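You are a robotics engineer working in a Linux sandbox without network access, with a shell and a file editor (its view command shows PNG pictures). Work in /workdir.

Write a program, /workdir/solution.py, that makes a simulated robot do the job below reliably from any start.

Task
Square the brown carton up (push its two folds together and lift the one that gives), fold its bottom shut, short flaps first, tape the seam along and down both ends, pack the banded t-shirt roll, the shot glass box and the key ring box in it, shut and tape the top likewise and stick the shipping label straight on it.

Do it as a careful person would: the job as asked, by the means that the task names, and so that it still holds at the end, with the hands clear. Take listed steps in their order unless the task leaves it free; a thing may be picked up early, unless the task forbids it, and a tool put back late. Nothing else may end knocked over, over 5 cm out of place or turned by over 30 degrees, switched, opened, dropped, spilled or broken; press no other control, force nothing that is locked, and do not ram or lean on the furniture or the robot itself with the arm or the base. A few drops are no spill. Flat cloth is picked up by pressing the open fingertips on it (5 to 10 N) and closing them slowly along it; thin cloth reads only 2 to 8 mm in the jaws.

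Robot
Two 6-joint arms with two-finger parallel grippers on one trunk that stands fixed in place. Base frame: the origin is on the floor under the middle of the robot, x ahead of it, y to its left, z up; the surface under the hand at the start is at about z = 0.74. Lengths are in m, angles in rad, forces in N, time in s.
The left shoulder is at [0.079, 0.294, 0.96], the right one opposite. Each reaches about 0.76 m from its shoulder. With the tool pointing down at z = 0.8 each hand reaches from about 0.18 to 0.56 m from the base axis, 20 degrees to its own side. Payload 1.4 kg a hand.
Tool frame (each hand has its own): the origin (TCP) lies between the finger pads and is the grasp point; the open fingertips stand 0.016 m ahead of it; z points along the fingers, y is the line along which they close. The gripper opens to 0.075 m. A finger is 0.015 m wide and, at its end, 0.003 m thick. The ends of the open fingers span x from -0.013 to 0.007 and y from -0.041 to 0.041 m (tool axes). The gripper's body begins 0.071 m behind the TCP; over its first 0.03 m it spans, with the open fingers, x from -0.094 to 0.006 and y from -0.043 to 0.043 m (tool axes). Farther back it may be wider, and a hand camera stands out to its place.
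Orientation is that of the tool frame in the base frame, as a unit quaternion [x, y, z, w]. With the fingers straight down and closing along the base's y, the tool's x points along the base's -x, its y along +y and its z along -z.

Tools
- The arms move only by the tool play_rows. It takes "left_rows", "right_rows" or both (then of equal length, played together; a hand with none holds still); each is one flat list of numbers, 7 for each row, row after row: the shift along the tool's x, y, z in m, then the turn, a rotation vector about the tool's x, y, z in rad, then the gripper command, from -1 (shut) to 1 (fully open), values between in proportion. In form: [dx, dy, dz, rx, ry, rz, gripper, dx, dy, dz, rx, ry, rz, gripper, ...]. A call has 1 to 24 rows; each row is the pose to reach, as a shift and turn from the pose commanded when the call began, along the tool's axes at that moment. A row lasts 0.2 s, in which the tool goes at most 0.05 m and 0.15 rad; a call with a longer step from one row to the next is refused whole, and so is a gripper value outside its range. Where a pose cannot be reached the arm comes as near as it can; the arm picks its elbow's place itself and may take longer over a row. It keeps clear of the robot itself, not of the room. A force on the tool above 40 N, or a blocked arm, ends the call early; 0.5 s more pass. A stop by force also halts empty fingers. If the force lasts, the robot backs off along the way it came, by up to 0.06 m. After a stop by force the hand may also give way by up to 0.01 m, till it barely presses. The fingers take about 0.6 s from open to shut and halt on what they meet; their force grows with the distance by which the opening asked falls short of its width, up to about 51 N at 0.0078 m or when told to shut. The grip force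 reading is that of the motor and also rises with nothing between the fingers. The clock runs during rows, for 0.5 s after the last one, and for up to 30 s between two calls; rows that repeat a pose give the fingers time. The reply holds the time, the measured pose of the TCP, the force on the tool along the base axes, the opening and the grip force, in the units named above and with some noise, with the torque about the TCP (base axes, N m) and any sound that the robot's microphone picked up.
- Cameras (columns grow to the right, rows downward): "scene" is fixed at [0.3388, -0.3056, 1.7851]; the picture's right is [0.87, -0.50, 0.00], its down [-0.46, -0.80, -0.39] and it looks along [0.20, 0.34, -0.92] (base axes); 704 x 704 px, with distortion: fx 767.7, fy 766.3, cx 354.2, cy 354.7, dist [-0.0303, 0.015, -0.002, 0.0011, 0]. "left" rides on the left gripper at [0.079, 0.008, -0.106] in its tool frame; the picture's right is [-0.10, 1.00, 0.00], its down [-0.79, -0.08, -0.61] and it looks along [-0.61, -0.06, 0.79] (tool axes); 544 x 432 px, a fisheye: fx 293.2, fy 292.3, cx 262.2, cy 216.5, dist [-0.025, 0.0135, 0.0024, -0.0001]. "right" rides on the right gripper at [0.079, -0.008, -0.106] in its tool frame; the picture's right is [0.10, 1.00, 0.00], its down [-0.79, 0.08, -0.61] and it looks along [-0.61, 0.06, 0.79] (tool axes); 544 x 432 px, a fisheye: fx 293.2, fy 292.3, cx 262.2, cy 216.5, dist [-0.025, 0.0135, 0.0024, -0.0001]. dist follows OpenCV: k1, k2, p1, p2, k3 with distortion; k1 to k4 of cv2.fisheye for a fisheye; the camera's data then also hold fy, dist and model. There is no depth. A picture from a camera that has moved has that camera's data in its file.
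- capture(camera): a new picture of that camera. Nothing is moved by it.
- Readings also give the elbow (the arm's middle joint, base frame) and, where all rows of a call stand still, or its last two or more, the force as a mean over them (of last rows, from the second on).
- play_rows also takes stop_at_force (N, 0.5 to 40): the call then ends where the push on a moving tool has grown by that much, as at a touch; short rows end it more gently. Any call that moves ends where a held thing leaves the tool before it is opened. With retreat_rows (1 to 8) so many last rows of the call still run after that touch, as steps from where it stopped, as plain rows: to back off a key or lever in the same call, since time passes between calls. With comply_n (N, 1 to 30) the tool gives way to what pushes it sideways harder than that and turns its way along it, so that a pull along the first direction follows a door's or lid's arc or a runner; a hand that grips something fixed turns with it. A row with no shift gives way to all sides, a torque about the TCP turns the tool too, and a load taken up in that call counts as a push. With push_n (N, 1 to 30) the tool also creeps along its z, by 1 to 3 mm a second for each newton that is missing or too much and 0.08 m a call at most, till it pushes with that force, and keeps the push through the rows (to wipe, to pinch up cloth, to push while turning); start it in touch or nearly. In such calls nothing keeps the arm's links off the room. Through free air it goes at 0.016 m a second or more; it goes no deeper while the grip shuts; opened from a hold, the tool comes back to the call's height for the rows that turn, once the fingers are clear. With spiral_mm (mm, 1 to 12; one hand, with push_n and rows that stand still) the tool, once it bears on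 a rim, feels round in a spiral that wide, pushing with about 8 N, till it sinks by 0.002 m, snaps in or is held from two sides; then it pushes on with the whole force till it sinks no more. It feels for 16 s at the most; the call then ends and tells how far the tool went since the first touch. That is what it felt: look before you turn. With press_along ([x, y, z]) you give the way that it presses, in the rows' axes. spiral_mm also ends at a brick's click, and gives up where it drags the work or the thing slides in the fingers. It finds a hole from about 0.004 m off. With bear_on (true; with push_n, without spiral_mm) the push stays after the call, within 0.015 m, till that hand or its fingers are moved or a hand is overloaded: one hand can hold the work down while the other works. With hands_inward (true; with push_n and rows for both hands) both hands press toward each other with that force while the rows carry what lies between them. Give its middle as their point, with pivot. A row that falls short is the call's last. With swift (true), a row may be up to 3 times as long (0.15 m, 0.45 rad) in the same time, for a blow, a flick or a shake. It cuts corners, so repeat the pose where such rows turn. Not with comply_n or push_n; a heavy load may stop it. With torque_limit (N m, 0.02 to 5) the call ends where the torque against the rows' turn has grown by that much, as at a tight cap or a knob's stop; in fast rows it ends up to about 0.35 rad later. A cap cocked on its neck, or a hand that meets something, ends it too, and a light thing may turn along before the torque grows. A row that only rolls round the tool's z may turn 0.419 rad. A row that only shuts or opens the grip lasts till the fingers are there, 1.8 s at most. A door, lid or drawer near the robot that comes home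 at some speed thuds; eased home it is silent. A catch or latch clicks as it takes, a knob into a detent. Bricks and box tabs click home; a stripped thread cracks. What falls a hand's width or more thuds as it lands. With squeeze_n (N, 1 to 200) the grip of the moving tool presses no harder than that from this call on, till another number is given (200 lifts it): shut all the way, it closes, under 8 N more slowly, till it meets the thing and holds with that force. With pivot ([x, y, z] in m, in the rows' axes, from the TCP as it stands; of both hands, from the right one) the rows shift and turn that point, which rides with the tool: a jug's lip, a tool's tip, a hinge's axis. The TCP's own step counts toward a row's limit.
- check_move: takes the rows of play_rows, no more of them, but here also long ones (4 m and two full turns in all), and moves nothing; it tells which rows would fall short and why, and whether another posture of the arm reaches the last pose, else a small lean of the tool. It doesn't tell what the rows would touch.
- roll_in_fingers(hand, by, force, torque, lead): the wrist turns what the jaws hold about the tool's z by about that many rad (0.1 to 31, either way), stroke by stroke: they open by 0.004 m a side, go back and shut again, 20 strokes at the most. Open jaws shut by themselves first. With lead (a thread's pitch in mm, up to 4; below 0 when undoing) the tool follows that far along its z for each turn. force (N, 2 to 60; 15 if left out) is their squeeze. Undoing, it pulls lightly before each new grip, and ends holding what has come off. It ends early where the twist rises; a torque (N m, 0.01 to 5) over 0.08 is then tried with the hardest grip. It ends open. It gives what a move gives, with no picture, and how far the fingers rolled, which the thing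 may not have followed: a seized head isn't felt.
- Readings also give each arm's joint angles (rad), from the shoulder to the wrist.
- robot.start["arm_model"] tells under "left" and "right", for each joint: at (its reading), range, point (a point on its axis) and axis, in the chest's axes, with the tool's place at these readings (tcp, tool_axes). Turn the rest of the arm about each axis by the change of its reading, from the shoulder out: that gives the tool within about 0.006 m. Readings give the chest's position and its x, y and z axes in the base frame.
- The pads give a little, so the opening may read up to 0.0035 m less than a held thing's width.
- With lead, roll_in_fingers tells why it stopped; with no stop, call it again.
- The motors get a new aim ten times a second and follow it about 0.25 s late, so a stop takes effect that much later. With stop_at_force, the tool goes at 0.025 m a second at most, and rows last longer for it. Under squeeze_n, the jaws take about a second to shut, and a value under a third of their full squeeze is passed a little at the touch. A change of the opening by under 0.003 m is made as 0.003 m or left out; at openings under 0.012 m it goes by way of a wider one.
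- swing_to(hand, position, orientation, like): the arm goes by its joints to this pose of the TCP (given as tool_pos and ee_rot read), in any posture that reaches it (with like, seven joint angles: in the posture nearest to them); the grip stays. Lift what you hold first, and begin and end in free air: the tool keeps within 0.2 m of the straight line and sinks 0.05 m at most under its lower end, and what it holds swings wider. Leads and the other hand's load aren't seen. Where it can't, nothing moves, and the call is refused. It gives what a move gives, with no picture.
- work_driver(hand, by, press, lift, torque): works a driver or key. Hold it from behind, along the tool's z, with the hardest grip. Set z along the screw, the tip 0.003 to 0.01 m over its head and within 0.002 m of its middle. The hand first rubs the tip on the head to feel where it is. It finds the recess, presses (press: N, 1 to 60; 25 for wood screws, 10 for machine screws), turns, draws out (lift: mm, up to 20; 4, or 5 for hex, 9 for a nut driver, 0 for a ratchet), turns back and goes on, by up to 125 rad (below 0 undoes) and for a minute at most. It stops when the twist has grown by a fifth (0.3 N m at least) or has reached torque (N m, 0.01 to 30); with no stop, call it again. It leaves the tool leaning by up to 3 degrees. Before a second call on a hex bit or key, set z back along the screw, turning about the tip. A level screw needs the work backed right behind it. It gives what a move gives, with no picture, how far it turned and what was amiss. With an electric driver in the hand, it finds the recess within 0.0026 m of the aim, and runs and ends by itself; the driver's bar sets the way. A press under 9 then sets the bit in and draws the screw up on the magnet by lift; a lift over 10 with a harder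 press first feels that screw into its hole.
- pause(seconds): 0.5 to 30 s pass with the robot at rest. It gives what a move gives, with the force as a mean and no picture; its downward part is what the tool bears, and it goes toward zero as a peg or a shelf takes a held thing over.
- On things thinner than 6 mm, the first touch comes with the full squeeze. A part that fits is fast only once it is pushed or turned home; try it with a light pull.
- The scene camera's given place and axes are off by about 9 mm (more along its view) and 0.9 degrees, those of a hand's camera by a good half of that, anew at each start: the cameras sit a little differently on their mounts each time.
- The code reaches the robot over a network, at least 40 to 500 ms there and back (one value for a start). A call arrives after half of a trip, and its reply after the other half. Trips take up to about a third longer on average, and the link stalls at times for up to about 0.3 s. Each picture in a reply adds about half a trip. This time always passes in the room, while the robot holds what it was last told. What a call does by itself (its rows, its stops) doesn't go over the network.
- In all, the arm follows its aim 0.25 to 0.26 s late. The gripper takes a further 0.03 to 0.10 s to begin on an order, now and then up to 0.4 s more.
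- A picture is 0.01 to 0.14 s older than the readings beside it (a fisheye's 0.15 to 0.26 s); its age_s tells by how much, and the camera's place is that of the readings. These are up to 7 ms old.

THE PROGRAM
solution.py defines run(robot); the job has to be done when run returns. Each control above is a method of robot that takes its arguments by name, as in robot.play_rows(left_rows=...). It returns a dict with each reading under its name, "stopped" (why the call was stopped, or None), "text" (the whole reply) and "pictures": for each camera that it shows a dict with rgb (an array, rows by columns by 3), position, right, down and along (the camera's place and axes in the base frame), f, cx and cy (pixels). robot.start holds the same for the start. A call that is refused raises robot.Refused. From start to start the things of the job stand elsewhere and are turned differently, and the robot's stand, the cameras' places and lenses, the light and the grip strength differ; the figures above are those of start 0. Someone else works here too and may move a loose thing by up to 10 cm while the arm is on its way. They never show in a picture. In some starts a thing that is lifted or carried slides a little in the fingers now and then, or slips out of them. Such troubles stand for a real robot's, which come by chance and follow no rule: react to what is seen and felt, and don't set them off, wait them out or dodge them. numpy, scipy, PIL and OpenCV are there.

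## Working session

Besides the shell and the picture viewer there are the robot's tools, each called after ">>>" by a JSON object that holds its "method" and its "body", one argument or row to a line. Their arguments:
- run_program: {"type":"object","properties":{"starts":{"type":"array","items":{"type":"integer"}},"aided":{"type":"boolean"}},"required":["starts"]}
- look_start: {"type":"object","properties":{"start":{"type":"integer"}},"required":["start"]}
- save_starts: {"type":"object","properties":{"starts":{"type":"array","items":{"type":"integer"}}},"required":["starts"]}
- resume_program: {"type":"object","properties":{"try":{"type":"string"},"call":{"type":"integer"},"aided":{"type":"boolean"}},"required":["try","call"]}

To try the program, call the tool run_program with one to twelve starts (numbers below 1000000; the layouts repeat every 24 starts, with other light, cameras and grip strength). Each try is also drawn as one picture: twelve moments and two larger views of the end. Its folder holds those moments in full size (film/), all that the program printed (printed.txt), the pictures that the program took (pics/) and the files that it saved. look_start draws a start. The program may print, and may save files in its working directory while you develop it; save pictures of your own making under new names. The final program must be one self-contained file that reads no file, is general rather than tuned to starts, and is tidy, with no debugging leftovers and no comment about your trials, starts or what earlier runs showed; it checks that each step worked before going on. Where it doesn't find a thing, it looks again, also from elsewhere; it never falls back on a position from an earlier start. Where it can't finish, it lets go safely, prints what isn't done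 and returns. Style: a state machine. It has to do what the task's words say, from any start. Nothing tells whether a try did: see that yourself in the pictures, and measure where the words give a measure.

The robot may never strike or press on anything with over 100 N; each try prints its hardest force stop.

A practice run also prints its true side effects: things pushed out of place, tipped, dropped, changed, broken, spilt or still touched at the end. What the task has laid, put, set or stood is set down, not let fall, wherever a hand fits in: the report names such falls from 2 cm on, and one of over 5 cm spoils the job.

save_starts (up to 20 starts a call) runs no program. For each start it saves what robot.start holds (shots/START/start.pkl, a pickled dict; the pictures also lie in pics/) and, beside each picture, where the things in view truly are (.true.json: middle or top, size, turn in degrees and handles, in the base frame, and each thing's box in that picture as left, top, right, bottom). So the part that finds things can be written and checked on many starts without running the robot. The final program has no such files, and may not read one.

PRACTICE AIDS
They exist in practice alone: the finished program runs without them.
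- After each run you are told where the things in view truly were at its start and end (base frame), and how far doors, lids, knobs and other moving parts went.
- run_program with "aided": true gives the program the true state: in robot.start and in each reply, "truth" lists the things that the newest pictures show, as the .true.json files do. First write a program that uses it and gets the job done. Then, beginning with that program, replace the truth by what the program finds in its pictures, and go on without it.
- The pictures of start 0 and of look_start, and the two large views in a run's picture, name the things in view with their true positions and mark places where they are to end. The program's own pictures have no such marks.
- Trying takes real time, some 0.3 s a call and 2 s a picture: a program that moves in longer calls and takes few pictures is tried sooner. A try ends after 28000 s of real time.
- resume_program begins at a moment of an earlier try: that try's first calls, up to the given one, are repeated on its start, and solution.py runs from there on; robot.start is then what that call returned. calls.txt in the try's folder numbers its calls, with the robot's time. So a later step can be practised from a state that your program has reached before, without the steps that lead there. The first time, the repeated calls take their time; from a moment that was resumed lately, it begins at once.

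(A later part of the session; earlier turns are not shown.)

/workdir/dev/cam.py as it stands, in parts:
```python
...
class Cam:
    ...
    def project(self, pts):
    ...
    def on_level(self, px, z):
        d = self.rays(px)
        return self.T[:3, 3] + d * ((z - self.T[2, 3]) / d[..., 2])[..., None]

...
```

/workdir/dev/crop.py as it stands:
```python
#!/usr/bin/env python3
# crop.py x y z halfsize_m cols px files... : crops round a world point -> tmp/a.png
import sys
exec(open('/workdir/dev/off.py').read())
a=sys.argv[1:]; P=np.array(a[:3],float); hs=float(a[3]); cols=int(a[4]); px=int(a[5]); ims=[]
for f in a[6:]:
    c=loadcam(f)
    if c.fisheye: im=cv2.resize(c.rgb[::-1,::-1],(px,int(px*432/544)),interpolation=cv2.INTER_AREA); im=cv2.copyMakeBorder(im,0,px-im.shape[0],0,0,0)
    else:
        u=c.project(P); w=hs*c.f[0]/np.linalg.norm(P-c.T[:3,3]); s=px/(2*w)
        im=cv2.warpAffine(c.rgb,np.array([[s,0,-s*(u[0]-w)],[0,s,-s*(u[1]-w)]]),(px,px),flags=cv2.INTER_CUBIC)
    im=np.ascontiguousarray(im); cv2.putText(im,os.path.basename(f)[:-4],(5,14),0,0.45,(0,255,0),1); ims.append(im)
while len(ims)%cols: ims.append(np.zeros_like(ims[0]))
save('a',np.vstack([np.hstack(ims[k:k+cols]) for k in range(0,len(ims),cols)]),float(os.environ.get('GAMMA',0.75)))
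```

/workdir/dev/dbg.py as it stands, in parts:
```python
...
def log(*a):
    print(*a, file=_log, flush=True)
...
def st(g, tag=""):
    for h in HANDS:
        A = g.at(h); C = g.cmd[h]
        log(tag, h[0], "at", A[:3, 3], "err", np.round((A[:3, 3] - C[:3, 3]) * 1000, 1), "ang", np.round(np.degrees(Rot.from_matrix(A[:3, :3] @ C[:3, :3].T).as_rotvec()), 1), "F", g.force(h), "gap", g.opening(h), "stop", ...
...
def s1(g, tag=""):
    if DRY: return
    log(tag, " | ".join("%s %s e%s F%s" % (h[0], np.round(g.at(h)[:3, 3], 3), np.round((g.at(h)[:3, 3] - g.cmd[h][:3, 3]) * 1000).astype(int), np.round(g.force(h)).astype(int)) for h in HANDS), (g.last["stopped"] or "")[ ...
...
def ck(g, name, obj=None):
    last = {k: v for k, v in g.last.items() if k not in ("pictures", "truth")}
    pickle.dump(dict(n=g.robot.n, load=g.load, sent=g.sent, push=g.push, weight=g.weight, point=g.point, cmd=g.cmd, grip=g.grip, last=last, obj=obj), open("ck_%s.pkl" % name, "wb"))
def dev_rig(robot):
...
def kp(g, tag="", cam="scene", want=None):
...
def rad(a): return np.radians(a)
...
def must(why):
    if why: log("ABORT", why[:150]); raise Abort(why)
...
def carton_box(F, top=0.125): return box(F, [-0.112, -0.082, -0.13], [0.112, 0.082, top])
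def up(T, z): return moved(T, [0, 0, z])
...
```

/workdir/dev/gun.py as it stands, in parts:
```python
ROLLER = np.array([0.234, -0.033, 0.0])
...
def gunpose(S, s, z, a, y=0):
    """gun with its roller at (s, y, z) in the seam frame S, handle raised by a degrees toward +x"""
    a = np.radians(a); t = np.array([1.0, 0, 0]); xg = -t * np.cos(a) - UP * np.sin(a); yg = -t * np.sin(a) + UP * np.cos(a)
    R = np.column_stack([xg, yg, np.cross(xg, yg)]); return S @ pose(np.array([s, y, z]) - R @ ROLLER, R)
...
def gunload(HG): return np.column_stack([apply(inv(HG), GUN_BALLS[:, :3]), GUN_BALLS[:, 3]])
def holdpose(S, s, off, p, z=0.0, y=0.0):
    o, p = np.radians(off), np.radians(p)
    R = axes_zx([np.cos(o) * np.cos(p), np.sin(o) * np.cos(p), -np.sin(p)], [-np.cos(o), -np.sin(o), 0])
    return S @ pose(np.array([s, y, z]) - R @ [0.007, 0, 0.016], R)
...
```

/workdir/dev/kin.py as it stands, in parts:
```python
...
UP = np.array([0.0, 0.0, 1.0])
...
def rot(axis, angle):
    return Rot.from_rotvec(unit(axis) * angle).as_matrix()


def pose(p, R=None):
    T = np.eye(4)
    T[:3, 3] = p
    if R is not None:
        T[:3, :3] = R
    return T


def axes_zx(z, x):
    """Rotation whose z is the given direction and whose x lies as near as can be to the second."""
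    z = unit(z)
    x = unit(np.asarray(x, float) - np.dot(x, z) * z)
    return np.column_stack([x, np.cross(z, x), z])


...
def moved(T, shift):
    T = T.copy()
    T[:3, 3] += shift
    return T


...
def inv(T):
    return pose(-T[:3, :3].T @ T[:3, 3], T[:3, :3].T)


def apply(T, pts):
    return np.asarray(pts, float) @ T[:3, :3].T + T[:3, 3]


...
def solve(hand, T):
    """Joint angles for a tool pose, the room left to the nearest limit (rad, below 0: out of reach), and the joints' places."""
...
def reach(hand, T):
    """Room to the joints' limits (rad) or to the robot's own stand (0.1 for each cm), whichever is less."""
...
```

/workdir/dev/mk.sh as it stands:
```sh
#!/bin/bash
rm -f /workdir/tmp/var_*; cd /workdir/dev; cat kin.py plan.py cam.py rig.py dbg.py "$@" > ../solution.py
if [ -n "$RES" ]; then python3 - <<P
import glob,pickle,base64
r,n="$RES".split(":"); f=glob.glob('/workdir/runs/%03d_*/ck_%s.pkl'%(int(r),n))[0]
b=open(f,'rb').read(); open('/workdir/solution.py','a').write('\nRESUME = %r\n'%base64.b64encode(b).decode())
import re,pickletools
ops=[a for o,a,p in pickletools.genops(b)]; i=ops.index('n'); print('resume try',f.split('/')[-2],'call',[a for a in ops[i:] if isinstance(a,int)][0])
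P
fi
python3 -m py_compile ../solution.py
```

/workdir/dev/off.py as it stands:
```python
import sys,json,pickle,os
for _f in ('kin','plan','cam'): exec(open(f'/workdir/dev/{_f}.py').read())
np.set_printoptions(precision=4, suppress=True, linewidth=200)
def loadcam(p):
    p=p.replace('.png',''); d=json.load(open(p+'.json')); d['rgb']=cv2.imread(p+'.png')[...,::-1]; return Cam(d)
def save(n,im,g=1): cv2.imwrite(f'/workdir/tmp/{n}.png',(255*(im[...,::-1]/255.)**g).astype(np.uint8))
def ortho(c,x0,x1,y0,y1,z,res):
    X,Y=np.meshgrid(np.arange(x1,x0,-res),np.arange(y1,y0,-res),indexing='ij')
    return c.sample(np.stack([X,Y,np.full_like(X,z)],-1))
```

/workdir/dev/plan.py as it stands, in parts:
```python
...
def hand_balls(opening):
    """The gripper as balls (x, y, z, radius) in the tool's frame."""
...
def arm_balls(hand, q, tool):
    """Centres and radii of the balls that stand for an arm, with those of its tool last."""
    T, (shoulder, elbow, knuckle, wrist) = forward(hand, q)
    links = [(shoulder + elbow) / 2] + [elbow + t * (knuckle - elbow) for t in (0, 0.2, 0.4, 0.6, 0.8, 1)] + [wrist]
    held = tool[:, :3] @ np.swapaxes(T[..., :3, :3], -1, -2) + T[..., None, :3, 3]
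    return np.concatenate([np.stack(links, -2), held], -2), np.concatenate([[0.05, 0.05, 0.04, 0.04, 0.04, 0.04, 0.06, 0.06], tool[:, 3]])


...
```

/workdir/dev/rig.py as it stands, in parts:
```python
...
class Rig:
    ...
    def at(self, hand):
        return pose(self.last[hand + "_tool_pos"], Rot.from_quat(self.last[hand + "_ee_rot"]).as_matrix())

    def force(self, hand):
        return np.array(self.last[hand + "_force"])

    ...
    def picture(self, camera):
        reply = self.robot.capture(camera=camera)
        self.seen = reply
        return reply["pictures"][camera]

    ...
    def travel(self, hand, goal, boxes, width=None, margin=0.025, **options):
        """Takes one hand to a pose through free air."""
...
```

View /workdir/tmp/a.png

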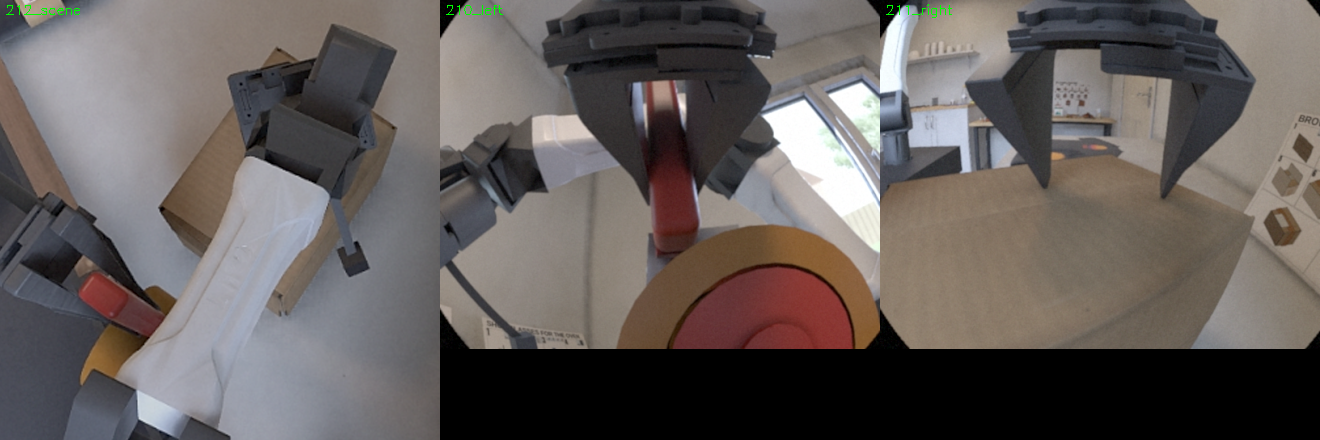

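```bash
cd /workdir; cat > tmp/gv.py <<'E'
exec(open('/workdir/dev/off.py').read())
ims=[]
for f,p in (('runs/046_start14/pics/188_scene',(0.5,0.45,0.77)),('shots/0/pics/000_scene',None),('shots/7/pics/000_scene',None),('shots/3/pics/000_scene',None)):
    import glob
    if not os.path.exists(f+'.png'): print(glob.glob(os.path.dirname(os.path.dirname(f))+'/*')); continue
    c=loadcam(f); hsv=cv2.cvtColor(c.rgb,cv2.COLOR_RGB2HSV)
    if p is None:
        m=((hsv[...,0]<6)|(hsv[...,0]>174))&(hsv[...,1]>150)&(hsv[...,2]>60); n,l,st,ce=cv2.connectedComponentsWithStats(m.astype(np.uint8)); k=np.argsort(-st[1:,4])[:2]+1
        P=c.on_level(ce[k],0.785); P=P[np.argsort(P[:,0])]; p=P[1]+[0.05,-0.02,0]
    u=c.project(np.array(p)); s=4; w=60
    ims.append(cv2.warpAffine(c.rgb,np.array([[s,0,-s*(u[0]-w)],[0,s,-s*(u[1]-w)]]),(480,480),flags=cv2.INTER_CUBIC))
save('a',np.hstack(ims),0.6)
E
python3 tmp/gv.py; ls shots/0 shots/0/pics | head -20; grep -A12 "tape gun" shots/7/pics/*scene*.true.json | head -40
```

```text
shots/0:
pics
start.pkl

shots/0/pics:
000_left.json
000_left.png
000_left.true.json
000_right.json
000_right.png
000_right.true.json
000_scene.json
000_scene.png
000_scene.true.json
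{"time_s": 0.0, "things": [{"name": "banded t-shirt roll", "centre": [0.28, 0.068, 0.76], "size": [0.15, 0.054, 0.04], "yaw": 82.0, "tilt": 0, "foot_top_z": [0.74, 0.78], "box": [159, 443, 271, 528]}, {"name": "brown carton inside", "top": [0.467, 0.06, 0.818], "size": [0.198, 0.138], "yaw": -90.0}, {"name": "shot glass box", "centre": [0.346, -0.31, 0.762], "size": [0.088, 0.045, 0.045], "yaw": -91.0, "tilt": 0, "foot_top_z": [0.74, 0.785], "box": [466, 508, 535, 569]}, {"name": "key ring box", "centre": [0.303, -0.128, 0.753], "size": [0.09, 0.05, 0.026], "yaw": -100.0, "tilt": 0, "foot_top_z": [0.74, 0.766], "box": [317, 487, 385, 556]}, {"name": "shipping label", "centre": [0.492, -0.28, 0.815], "size": [0.076, 0.114, 0.0], "yaw": -103.0, "tilt": 0, "foot_top_z": [0.814, 0.816], "box": [473, 373, 560, 472]}, {"name": "brown carton left bottom flap", "centre": [0.426, 0.09, 0.748], "handles": [[0.396, 0.066, 0.749]], "moves": "turns", "axis": [0.0, -1.0, 0.03], "pivot": [0.464, 0.09, 0.748], "now": 0.0, "shut_open": [90.0, 0.0], "box": [191, 349, 300, 429]}, {"name": "brown carton front bottom flap", "centre": [0.422, 0.06, 0.742], "handles": [[0.393, 0.094, 0.742]], "moves": "turns", "axis": [0.0, 1.0, 0.0], "pivot": [0.46, 0.06, 0.742], "now": 0.0, "shut_open": [90.0, 0.0], "box": [189, 385, 319, 448]}, {"name": "brown carton back bottom flap", "centre": [0.422, -0.09, 0.751], "handles": [[0.392, -0.124, 0.751]], "moves": "turns", "axis": [0.0, -1.0, 0.0], "pivot": [0.46, -0.09, 0.751], "now": 0.0, "shut_open": [90.0, 0.0], "box": [282, 385, 362, 456]}, {"name": "brown carton left wall", "centre": [0.511, 0.09, 0.748], "moves": "turns", "axis": [-1.0, 0.0, 0.0], "pivot": [0.511, 0.015, 0.749], "now": 2.0, "shut_open": [90.0, 0.0], "box": [211, 293, 326, 382]}, {"name":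 "label feeder", "centre": [0.517, -0.286, 0.777], "size": [0.12, 0.118, 0.075], "yaw": -103.0, "tilt": 0, "foot_top_z": [0.74, 0.815], "box": [466, 351, 582, 473]}, {"name": "brown carton back wall", "centre": [0.511, -0.09, 0.751], "moves": "turns", "axis": [-1.0, 0.0, 0.0], "pivot": [0.51, -0.195, 0.749], "now": 178.0, "shut_open": [90.0, 0.0], "box": [300, 322, 465, 405]}, {"name": "silicone wrap", "centre": [0.422, -0.415, 0.772], "size": [0.052, 0.051, 0.064], "yaw": -90.0, "tilt": 0, "foot_top_z": [0.74, 0.804], "box": [564, 488, 615, 536]}, {"name": "red tape gun", "centre": [0.557, 0.26, 0.769], "size": [0.307, 0.125, 0.058], "yaw": 4.0, "tilt": 0, "foot_top_z": [0.74, 0.798], "handles": [[0.465, 0.237, 0.769]], "box": [135, 179, 246, 302]}, {"name": "brown carton left top flap", "centre": [0.596, 0.089, 0.748], "handles": [[0.626, 0.089, 0.748]], "moves": "turns", "axis": [0.0, 1.0, -0.03], "pivot": [0.558, 0.089, 0.748], "now": 0.0, "shut_open": [90.0, 0.0], "box": [235, 251, 344, 325]}, {"name": "folded printed t-shirt", "centre": [0.338, 0.466, 0.792], "size": [0.189, 0.229, 0.021], "yaw": -90.0, "tilt": 0, "foot_top_z": [0.782, 0.802], "box": [-3, 281, 31, 416]}, {"name": "brown carton front top flap", "centre": [0.6, 0.059, 0.742], "handles": [[0.63, 0.059, 0.742]], "moves": "turns", "axis": [0.0, -1.0, 0.0], "pivot": [0.562, 0.059, 0.742], "now": 0.0, "shut_open": [90.0, 0.0], "box": [256, 250, 347, 324]}]}
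```

View /workdir/tmp/a.png

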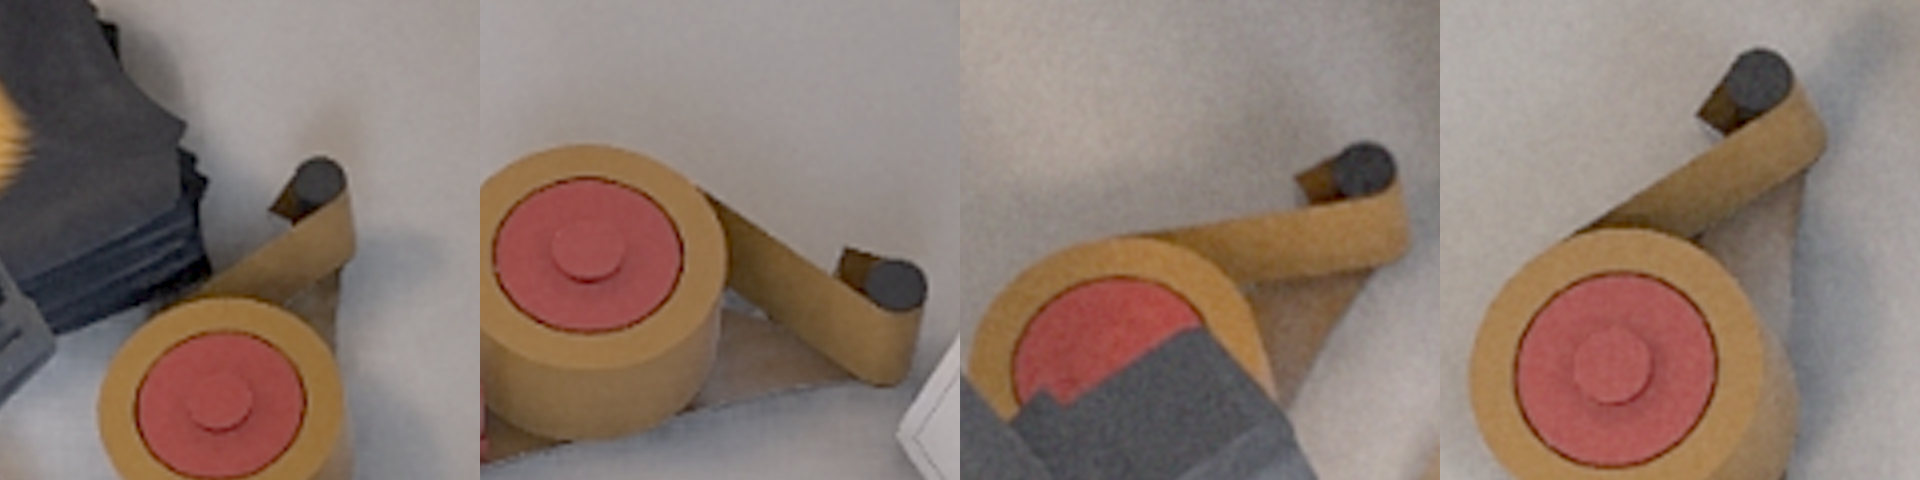

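```bash
cd /workdir; cat >> dev/gun.py <<'E'
def on_edge(S, t, end=-1, over=0.0):
    """roller centre (s, z) and the push direction when it has come t degrees round the edge from the wall to the top"""
    n = np.array([end * np.cos(rad(t)), 0, np.sin(rad(t))]); p = np.array([end * 0.1085, 0, 0]) + n * 0.0125
    return p[0], p[2], -S[:3, :3] @ n
def roller(g, S, HG=None):
    G = inv(S) @ g.at("left") @ inv(HB if HG is None else HG); return np.round(apply(G, ROLLER) * 1000), round(np.degrees(np.arctan2(-G[2, 0], -G[0, 0])))
E
cat > dev/e30.py <<'E'
def run(robot):
    try: go(robot)
    except Abort: pass
def go(robot):
    g = dev_rig(robot); F = g.obj; S = up(F, 0.053); X = S[:3, 0]
    P = lambda s, z, a: gunpose(S, s, z, a) @ HB
    def rep(t): s1(g, t); log("      roller", roller(g, S))
    must(g.go(left=P(-0.135, -0.05, 90), step=0.01)); rep("near")
    must(g.go(left=P(-0.121, -0.05, 90), push=dict(left=X * 4), step=0.005, hold=2)); rep("touch"); kp(g)
    must(g.go(left=P(-0.121, -0.002, 90), step=0.008)); rep("wall"); kp(g)
    e = [on_edge(S, t) for t in (30, 60, 90)]
    must(g.go(left=[P(s, z, 88) for s, z, n in e], push=dict(left=[n * 5 for s, z, n in e]), step=0.005)); rep("edge"); kp(g)
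    must(g.go(left=P(-0.06, 0.0125, 85), push=dict(left=-UP * 6), step=0.008)); rep("top"); kp(g); g.picture("right"); ck(g, "top", F)
    must(g.go(push=dict(right=[0, 0, 0]))); must(g.go(right=up(g.cmd["right"], 0.03), step=0.01)); kp(g, "right up"); g.picture("right")
    must(g.travel("right", pose([0.3, -0.32, 1.0], axes_zx([0.3, 0, -1], [-1, 0, 0])), [carton_box(F, 0.06)], None, 0.015)); kp(g, "right away"); ck(g, "away", F)
E
RES=48:pre dev/mk.sh gun.py flaps.py e30.py; dev/dry | grep '!!'
```

```text
resume try 048_start14 call 168
!!ARMS -0.014
!!ARMS -0.014
!!ARMS -0.017
!!ARMS 0.001
```

```bash
cd /workdir; cat > tmp/cl.py <<'E'
exec(open('/workdir/dev/off.py').read()); 
def rad(a): return np.radians(a)
exec(open('/workdir/dev/gun.py').read())
F=pose([0.407,-0.003,0.866],rot(UP,rad(25))); S=moved(F,[0,0,0.053])
for off,p,s0 in ((50,55,0.04),(50,45,0.04),(58,45,0.05),(58,35,0.05),(62,30,0.05)):
  R=holdpose(S,s0,off,p,0,0); cr,rr=arm_balls('right',solve('right',R)[0],hand_balls(0.07)); print(off,p,s0,round(reach('right',R),2))
  for s,z,a in ((-0.121,-0.05,90),(-0.121,0,90),(-0.1085,0.0125,90),(-0.06,0.0125,85),(-0.06,0.0125,95),(-0.03,0.0125,95),(-0.03,0.0125,105)):
    L=gunpose(S,s,z,a)@HB; cl,rl=arm_balls('left',solve('left',L)[0],np.vstack([hand_balls(0.022),gunload(HB)]))
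    d=np.linalg.norm(cl[:,None]-cr[None],axis=-1)-rl[:,None]-rr[None]; i,j=np.unravel_index(d.argmin(),d.shape); print('   ',s,z,a,round(reach('left',L),2),round(d.min(),3),i,j)
E
python3 tmp/cl.py
```

```text
50 55 0.04 0.78
    -0.121 -0.05 90 0.56 0.017 26 4
    -0.121 0 90 0.59 0.014 27 4
    -0.1085 0.0125 90 0.68 0.012 27 4
    -0.06 0.0125 85 0.83 -0.013 28 6
    -0.06 0.0125 95 0.77 0.01 27 5
    -0.03 0.0125 95 0.8 -0.007 28 6
    -0.03 0.0125 105 0.72 0.011 32 13
50 45 0.04 1.03
    -0.121 -0.05 90 0.56 0.03 26 4
    -0.121 0 90 0.59 0.029 27 4
    -0.1085 0.0125 90 0.68 0.024 8 6
    -0.06 0.0125 85 0.83 -0.002 28 6
    -0.06 0.0125 95 0.77 0.007 8 6
    -0.03 0.0125 95 0.8 -0.008 32 13
    -0.03 0.0125 105 0.72 -0.0 32 13
58 45 0.05 0.91
    -0.121 -0.05 90 0.56 0.035 26 4
    -0.121 0 90 0.59 0.034 27 4
    -0.1085 0.0125 90 0.68 0.033 28 4
    -0.06 0.0125 85 0.83 0.009 8 6
    -0.06 0.0125 95 0.77 0.026 8 6
    -0.03 0.0125 95 0.8 0.003 32 13
    -0.03 0.0125 105 0.72 0.011 32 13
58 35 0.05 0.8
    -0.121 -0.05 90 0.56 0.049 26 4
    -0.121 0 90 0.59 0.05 28 4
    -0.1085 0.0125 90 0.68 0.046 8 6
    -0.06 0.0125 85 0.83 0.015 32 13
    -0.06 0.0125 95 0.77 0.023 32 13
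    -0.03 0.0125 95 0.8 -0.001 32 13
    -0.03 0.0125 105 0.72 0.006 32 13
62 30 0.05 0.67
    -0.121 -0.05 90 0.56 0.059 26 4
    -0.121 0 90 0.59 0.059 28 4
    -0.1085 0.0125 90 0.68 0.057 31 6
    -0.06 0.0125 85 0.83 0.019 32 13
    -0.06 0.0125 95 0.77 0.026 32 13
    -0.03 0.0125 95 0.8 0.004 32 13
    -0.03 0.0125 105 0.72 0.01 32 13
```

```bash
cd /workdir; sed -i 's/P(s, z, 88)/P(s, z, 94)/; s/P(-0.06, 0.0125, 85)/P(-0.06, 0.0125, 98)/' dev/e30.py; RES=48:pre dev/mk.sh gun.py flaps.py e30.py; dev/dry | grep '!!'
```

```text
resume try 048_start14 call 168
```

>>> {"method": "resume_program", "body": {
  "try": "048_start14",
  "call": 168,
  "aided": true
}}

```text
start 14: the program ran to its end; ended at 357 s after 16 calls; force stops 0; side effects: tape gun is still touched; picture: runs/049_start14/film.png
truly, at the start (base frame, m): banded t-shirt roll middle [0.453, 0.375, 0.76], turned 15.0 degrees; brown carton inside top [0.418, 0.173, 0.818], turned -88.0 degrees; shot glass box middle [0.525, -0.192, 0.762], turned -73.0 degrees; key ring box middle [0.381, -0.274, 0.753], turned 40.0 degrees; shipping label middle [0.641, -0.197, 0.815], turned -86.0 degrees; brown carton left bottom flap middle [0.377, 0.202, 0.748], turned to 0.0 degrees (shut 90.0, open 0.0); brown carton front bottom flap middle [0.374, 0.172, 0.742], turned to 0.0 degrees (shut 90.0, open 0.0); brown carton left wall middle [0.462, 0.205, 0.748], turned to 2.0 degrees (shut 90.0, open 0.0); silicone wrap middle [0.472, -0.398, 0.772], turned -90.0 degrees; silicone wrap middle [0.472, -0.315, 0.772], turned -90.0 degrees; brown carton back bottom flap middle [0.38, 0.022, 0.751], turned to 0.0 degrees (shut 90.0, open 0.0); brown carton left top flap middle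 [0.547, 0.208, 0.748], turned to 0.0 degrees (shut 90.0, open 0.0); brown carton front top flap middle [0.552, 0.178, 0.742], turned to 0.0 degrees (shut 90.0, open 0.0); brown carton right bottom flap middle [0.385, -0.008, 0.744], turned to -0.0 degrees (shut 90.0, open 0.0); brown carton back wall middle [0.468, 0.025, 0.751], turned to 178.0 degrees (shut 90.0, open 0.0); silicone wrap middle [0.555, -0.398, 0.772], turned -90.0 degrees
truly, at the end (base frame, m): brown carton middle [0.421, 0.037, 0.866], turned -166.0 degrees; banded t-shirt roll middle [0.27, 0.389, 0.76], turned 0.0 degrees; brown carton inside top [0.439, -0.037, 0.911], turned -166.0 degrees; shot glass box middle [0.253, -0.342, 0.762], turned -179.0 degrees; key ring box middle [0.248, -0.418, 0.753], turned 1.0 degrees; shipping label middle [0.641, -0.197, 0.815], turned -86.0 degrees; red tape gun middle [0.259, -0.057, 1.011], turned 87.0 degrees; brown carton right bottom flap middle [0.37, -0.056, 0.91], turned to 95.2 degrees (shut 90.0, open 0.0); brown carton right wall middle [0.332, -0.064, 0.866], turned to 87.4 degrees (shut 90.0, open 0.0); brown carton front bottom flap middle [0.428, 0.007, 0.94], turned to 53.3 degrees (shut 90.0, open 0.0); brown carton back bottom flap middle [0.444, -0.085, 0.942], turned to 50.0 degrees (shut 90.0, open 0.0); brown carton back wall middle [0.451, -0.114, 0.866], turned to 92.6 degrees (shut 90.0, open 0.0); brown carton left bottom flap middle [0.503, -0.02, 0.91], turned to 94.8 degrees (shut 90.0, open 0.0); silicone wrap middle [0.472, -0.315, 0.772], turned -90.0 degrees; brown carton right top flap middle [0.332, -0.064, 0.782], turned to -0.0 degrees (shut 90.0, open 0.0); silicone wrap middle [0.472, -0.398, 0.772], turned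 -90.0 degrees
truly, parts that move: brown carton left bottom flap turns from 90 (shut) to 0 (open) degrees: 0 at the start, 0 to 94.8 on the way, 94.8 at the end; brown carton front bottom flap turns from 90 (shut) to 0 (open) degrees: 0 at the start, 0 to 90.4 on the way, 53.3 at the end; brown carton left wall turns from 90 (shut) to 0 (open) degrees: 2 at the start, 2 to 87.4 on the way, 87.4 at the end; brown carton back bottom flap turns from 90 (shut) to 0 (open) degrees: 0 at the start, 0 to 89.9 on the way, 50 at the end; brown carton left top flap turns from 90 (shut) to 0 (open) degrees: 0 at the start, 0 to 0 on the way, 0 at the end; brown carton front top flap turns from 90 (shut) to 0 (open) degrees: 0 at the start, -0.4 to 2.5 on the way, 1.4 at the end; brown carton right bottom flap turns from 90 (shut) to 0 (open) degrees: -0 at the start, -0 to 95.2 on the way, 95.2 at the end; brown carton back wall turns from 90 (shut) to 0 (open) degrees: 178 at the start, 92.6 to 178 on the way, 92.6 at the end
```

```bash
cd /workdir; dev/show; R=$(dev/last)pics; dev/crop.py 0.35 -0.03 0.92 0.2 3 440 $(ls $R/*.png | tail -6)
```

```text
/workdir/runs/049_start14/
near l [ 0.258 -0.08   1.061] e[ 1 -3 -3] F[ 0 -1 -2] | r [0.441 0.007 0.934] e[-1 -5 -3] F[ 1  0 14] 
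      roller (array([-134.,    0.,  -53.]), 90)
touch l [ 0.275 -0.071  1.059] e[ 6  1 -4] F[-3 -4 -4] | r [0.441 0.007 0.934] e[-1 -5 -3] F[ 0  0 13] 
      roller (array([-108.,    2.,  -53.]), 92)
 #171 t=338 backB=90 backwall=93 frontB=90 leftB=95 leftwall=87 rightB=95 rightwall=87 | c [ 0.406 -0.003  0.866] x [ 0.91  0.42 -0.  ] z [-0. -0. -1.]
wall l [ 0.278 -0.067  1.108] e[ 9  5 -3] F[ 0 -4 -3] | r [0.441 0.007 0.934] e[-1 -5 -3] F[ 0  0 14] 
      roller (array([-101.,    3.,   -3.]), 93)
 #173 t=341 backB=90 backwall=93 frontB=90 leftB=95 leftwall=87 rightB=95 rightwall=87 | c [ 0.406 -0.002  0.866] x [ 0.91  0.42 -0.  ] z [-0.  0. -1.]
   >> heard: rip, snap
edge l [ 0.263 -0.066  1.069] e[ -6   6 -54] F[ 2 -3 -3] | r [0.441 0.007 0.934] e[-1 -5 -3] F[ 0  0 15] 
      roller (array([-118.,   42.,  -39.]), 92)
 #175 t=344 backB=90 backwall=93 frontB=90 leftB=95 leftwall=87 rightB=95 rightwall=87 | c [ 0.406 -0.002  0.866] x [ 0.91  0.42 -0.  ] z [-0.  0. -1.]
top l [ 0.276 -0.057  1.057] e[-25   0 -62] F[-4 -1 -4] | r [0.441 0.007 0.934] e[-1 -5 -3] F[ 1 -1 14] 
      roller (array([-107.,   48.,  -52.]), 91)
 #177 t=347 backB=90 backwall=93 frontB=90 leftB=95 leftwall=87 rightB=95 rightwall=87 | c [ 0.406 -0.002  0.866] x [ 0.91  0.42 -0.  ] z [-0.  0. -1.]
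   >> heard: rip
right up #181 t=351 backB=57 backwall=93 frontB=64 rightB=95 rightwall=87 | c [0.419 0.006 0.866] x [0.91 0.41 0.  ] z [ 0.  0. -1.]
right away #184 t=356 backB=50 backwall=93 frontB=53 leftB=95 rightB=95 rightwall=87 | c [ 0.436 -0.039  0.866] x [ 0.98  0.22 -0.  ] z [-0.   -0.01 -1.  ]
184 356.1 s capture
```

View /workdir/tmp/a.png

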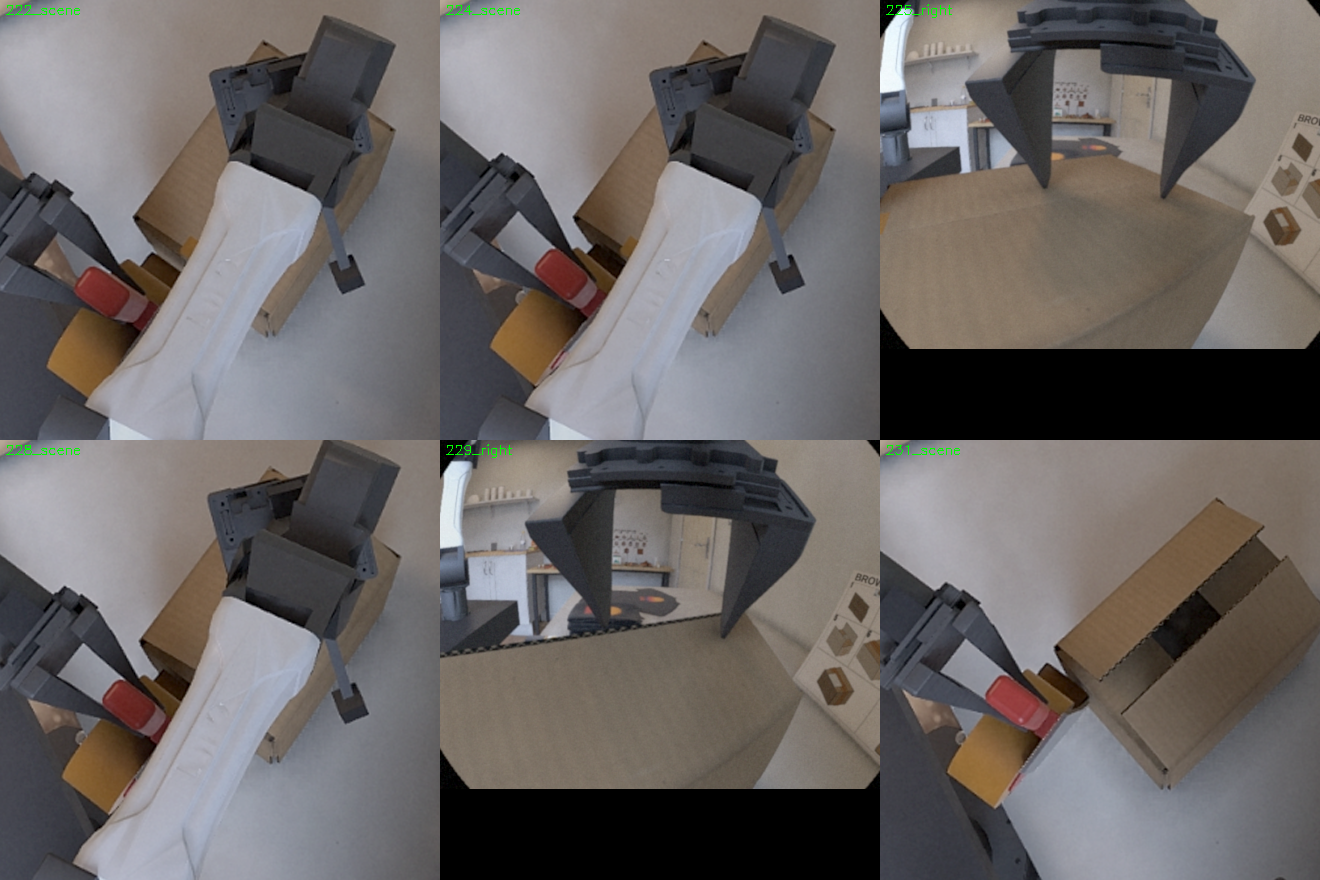

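```bash
cd /workdir; cat > dev/e30.py <<'E'
def run(robot):
    try: go(robot)
    except Abort: pass
def go(robot):
    g = dev_rig(robot); F = g.obj; S = up(F, 0.053); X = S[:3, 0]
    P = lambda s, z, a: gunpose(S, s, z, a) @ HB
    def now(): return apply(inv(S) @ g.at("left") @ inv(HB), ROLLER)
    def rep(t): log(t, "roller", roller(g, S), g.force("left"))
    must(g.go(left=P(-0.135, -0.06, 92), step=0.01)); rep("near")
    must(g.go(left=P(-0.115, -0.06, 92), push=dict(left=X * 5), step=0.005, hold=2)); rep("touch"); kp(g)
    sw = now()[0]
    must(g.go(left=P(sw, -0.035, 92), step=0.006)); rep("wall"); sw = now()[0]
    for z in np.arange(-0.03, 0.031, 0.005):
        must(g.go(left=P(sw, z, 92))); rep("   z %.3f" % z)
        if now()[0] > sw + 0.011: break
    zt = now()[2]; kp(g)
    must(g.go(left=P(sw + 0.025, zt + 0.002, 95), push=dict(left=[0, 0, 0]), step=0.005)); rep("over")
    must(g.go(left=P(sw + 0.03, zt, 95), push=dict(left=-UP * 5), step=0.005)); rep("press"); zt = now()[2]
    must(g.go(left=P(sw + 0.065, zt, 98), step=0.008)); rep("top"); kp(g); g.picture("right"); ck(g, "top", (F, sw, zt))
    must(g.go(push=dict(right=[0, 0, 0]))); must(g.go(right=up(g.cmd["right"], 0.03), step=0.01)); kp(g, "right up"); g.picture("right")
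    must(g.travel("right", pose([0.3, -0.32, 1.0], axes_zx([0.3, 0, -1], [-1, 0, 0])), [carton_box(F, 0.06)], None, 0.015)); kp(g, "right away"); ck(g, "away", (F, sw, zt))
    must(g.go(left=P(sw + 0.12, zt, 70), step=0.008)); rep("mid"); kp(g); ck(g, "mid", (F, sw, zt))
E
RES=48:pre dev/mk.sh gun.py flaps.py e30.py; dev/dry | grep '!!'
```

```text
resume try 048_start14 call 168
!!ARMS 0.003
!!ARMS -0.032
!!ARMS -0.051
!!ARMS -0.055
!!ARMS -0.07
!!ARMS -0.07
!!ARMS -0.073
!!ARMS -0.062
```

>>> {"method": "resume_program", "body": {
  "try": "048_start14",
  "call": 168,
  "aided": true
}}

```text
start 14: the program ran to its end; ended at 370 s after 25 calls; force stops 0; side effects: tape gun is still touched; picture: runs/050_start14/film.png
truly, at the start (base frame, m): banded t-shirt roll middle [0.453, 0.375, 0.76], turned 15.0 degrees; brown carton inside top [0.418, 0.173, 0.818], turned -88.0 degrees; shot glass box middle [0.525, -0.192, 0.762], turned -73.0 degrees; key ring box middle [0.381, -0.274, 0.753], turned 40.0 degrees; shipping label middle [0.641, -0.197, 0.815], turned -86.0 degrees; brown carton left bottom flap middle [0.377, 0.202, 0.748], turned to 0.0 degrees (shut 90.0, open 0.0); brown carton front bottom flap middle [0.374, 0.172, 0.742], turned to 0.0 degrees (shut 90.0, open 0.0); brown carton left wall middle [0.462, 0.205, 0.748], turned to 2.0 degrees (shut 90.0, open 0.0); silicone wrap middle [0.472, -0.398, 0.772], turned -90.0 degrees; silicone wrap middle [0.472, -0.315, 0.772], turned -90.0 degrees; brown carton back bottom flap middle [0.38, 0.022, 0.751], turned to 0.0 degrees (shut 90.0, open 0.0); brown carton left top flap middle [0.547, 0.208, 0.748], turned to 0.0 degrees (shut 90.0, open 0.0); brown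 carton front top flap middle [0.552, 0.178, 0.742], turned to 0.0 degrees (shut 90.0, open 0.0); brown carton right bottom flap middle [0.385, -0.008, 0.744], turned to -0.0 degrees (shut 90.0, open 0.0); brown carton back wall middle [0.468, 0.025, 0.751], turned to 178.0 degrees (shut 90.0, open 0.0); silicone wrap middle [0.555, -0.398, 0.772], turned -90.0 degrees
truly, at the end (base frame, m): brown carton middle [0.377, 0.068, 0.866], turned -154.0 degrees; banded t-shirt roll middle [0.27, 0.389, 0.76], turned 0.0 degrees; brown carton inside top [0.41, -0.002, 0.911], turned -154.0 degrees; shot glass box middle [0.253, -0.342, 0.762], turned -179.0 degrees; key ring box middle [0.248, -0.418, 0.753], turned 1.0 degrees; shipping label middle [0.641, -0.197, 0.815], turned -86.0 degrees; red tape gun middle [0.41, -0.009, 1.081], turned -140.0 degrees; brown carton front bottom flap middle [0.393, 0.033, 0.917], turned to 90.3 degrees (shut 90.0, open 0.0); brown carton back bottom flap middle [0.421, -0.039, 0.917], turned to 90.5 degrees (shut 90.0, open 0.0); brown carton left bottom flap middle [0.469, 0.028, 0.91], turned to 94.8 degrees (shut 90.0, open 0.0); brown carton right bottom flap middle [0.346, -0.034, 0.91], turned to 95.1 degrees (shut 90.0, open 0.0); brown carton left wall middle [0.503, 0.043, 0.866], turned to 87.4 degrees (shut 90.0, open 0.0); brown carton back wall middle [0.438, -0.074, 0.866], turned to 92.6 degrees (shut 90.0, open 0.0); silicone wrap middle [0.472, -0.315, 0.772], turned -90.0 degrees; silicone wrap middle [0.472, -0.398, 0.772], turned -90.0 degrees; brown carton right wall middle [0.311, -0.05, 0.866], turned to 87.4 degrees (shut 90.0, open 0.0)
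truly, parts that move: brown carton left bottom flap turns from 90 (shut) to 0 (open) degrees: 0 at the start, 0 to 94.8 on the way, 94.8 at the end; brown carton front bottom flap turns from 90 (shut) to 0 (open) degrees: 0 at the start, 0 to 90.4 on the way, 90.3 at the end; brown carton left wall turns from 90 (shut) to 0 (open) degrees: 2 at the start, 2 to 87.4 on the way, 87.4 at the end; brown carton back bottom flap turns from 90 (shut) to 0 (open) degrees: 0 at the start, 0 to 90.5 on the way, 90.5 at the end; brown carton left top flap turns from 90 (shut) to 0 (open) degrees: 0 at the start, 0 to 0 on the way, 0 at the end; brown carton front top flap turns from 90 (shut) to 0 (open) degrees: 0 at the start, 0 to 0 on the way, 0 at the end; brown carton right bottom flap turns from 90 (shut) to 0 (open) degrees: -0 at the start, -0 to 95.2 on the way, 95.1 at the end; brown carton back wall turns from 90 (shut) to 0 (open) degrees: 178 at the start, 92.6 to 178 on the way, 92.6 at the end
```

```bash
cd /workdir; dev/show; R=$(dev/last)pics; dev/crop.py 0.37 -0.02 0.92 0.18 3 440 $(ls $R/*.png | tail -6)
```

```text
/workdir/runs/050_start14/
near roller (array([-137.,    1.,  -63.]), 92) [-0.3 -0.5 -1.3]
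touch roller (array([-106.,    2.,  -64.]), 94) [-5.4 -3.6 -4.2]
 #171 t=339 backB=90 backwall=93 frontB=90 leftB=95 leftwall=87 rightB=95 rightwall=87 | c [ 0.407 -0.003  0.866] x [ 0.91  0.42 -0.  ] z [-0. -0. -1.]
   >> heard: rip
wall roller (array([-105.,    5.,  -45.]), 93) [ -5.7  -3.8 -10.3]
   z -0.030 roller (array([-105.,    6.,  -40.]), 93) [-4.5 -2.5 -7.3]
   z -0.025 roller (array([-105.,    6.,  -35.]), 93) [-4.3 -1.  -7.9]
   z -0.020 roller (array([-105.,    6.,  -31.]), 92) [-5.2 -1.9 -6.2]
   >> heard: rip
   z -0.015 roller (array([-105.,    6.,  -27.]), 92) [-4.5 -2.7 -5.2]
   z -0.010 roller (array([-105.,    6.,  -22.]), 92) [-4.7 -1.5 -6.3]
   z -0.005 roller (array([-104.,    6.,  -17.]), 92) [-2.8 -1.7 -8.5]
   >> heard: rip
   z 0.000 roller (array([-90.,  -0.,   3.]), 95) [-1.1 -0.5 -6.5]
 #180 t=349 backB=90 backwall=93 frontB=90 leftB=95 leftwall=87 rightB=95 rightwall=87 | c [ 0.407 -0.003  0.866] x [ 0.91  0.42 -0.  ] z [-0. -0. -1.]
over roller (array([-78.,   2.,   2.]), 95) [-2.3  0.2 -1.5]
press roller (array([-76.,   3.,  -0.]), 95) [-2.5  1.4  1.8]
top roller (array([-46.,  -1.,  -1.]), 97) [-0.1 -1.   0.9]
 #184 t=355 backB=90 backwall=93 frontB=90 leftB=95 leftwall=87 rightB=95 rightwall=87 | c [ 0.407 -0.003  0.866] x [ 0.91  0.42 -0.  ] z [-0. -0. -1.]
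right up #188 t=359 backB=90 backwall=93 frontB=90 leftB=95 rightB=95 rightwall=87 | c [ 0.407 -0.003  0.866] x [ 0.91  0.42 -0.  ] z [-0.   -0.01 -1.  ]
right away #191 t=364 backB=90 backwall=93 frontB=90 leftB=95 leftwall=87 rightB=95 rightwall=87 | c [ 0.407 -0.003  0.866] x [ 0.91  0.42 -0.  ] z [ 0. -0. -1.]
mid roller (array([15., -0.,  2.]), 71) [-2.9  0.6  0.7]
 #193 t=369 backB=90 backwall=93 frontB=90 leftB=95 leftwall=87 rightB=95 rightwall=87 | c [ 0.407 -0.003  0.866] x [ 0.91  0.42 -0.  ] z [ 0. -0. -1.]
193 369.6 s capture
```

View /workdir/tmp/a.png

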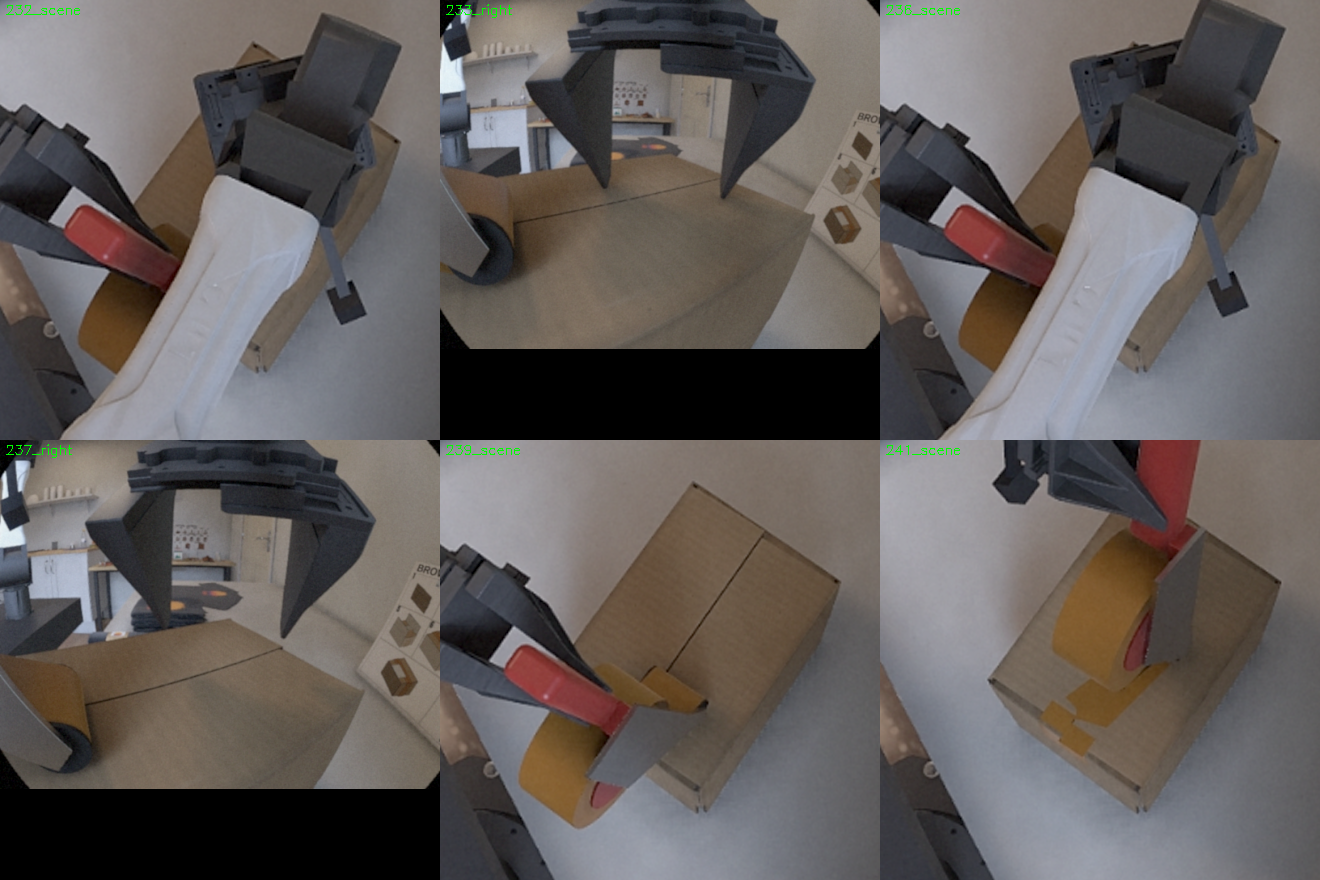

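```bash
cd /workdir; R=$(dev/last)pics; dev/crop.py 0.33 -0.04 0.90 0.08 2 640 $R/239_scene.png $R/241_scene.png
```

```text
(no output)
```

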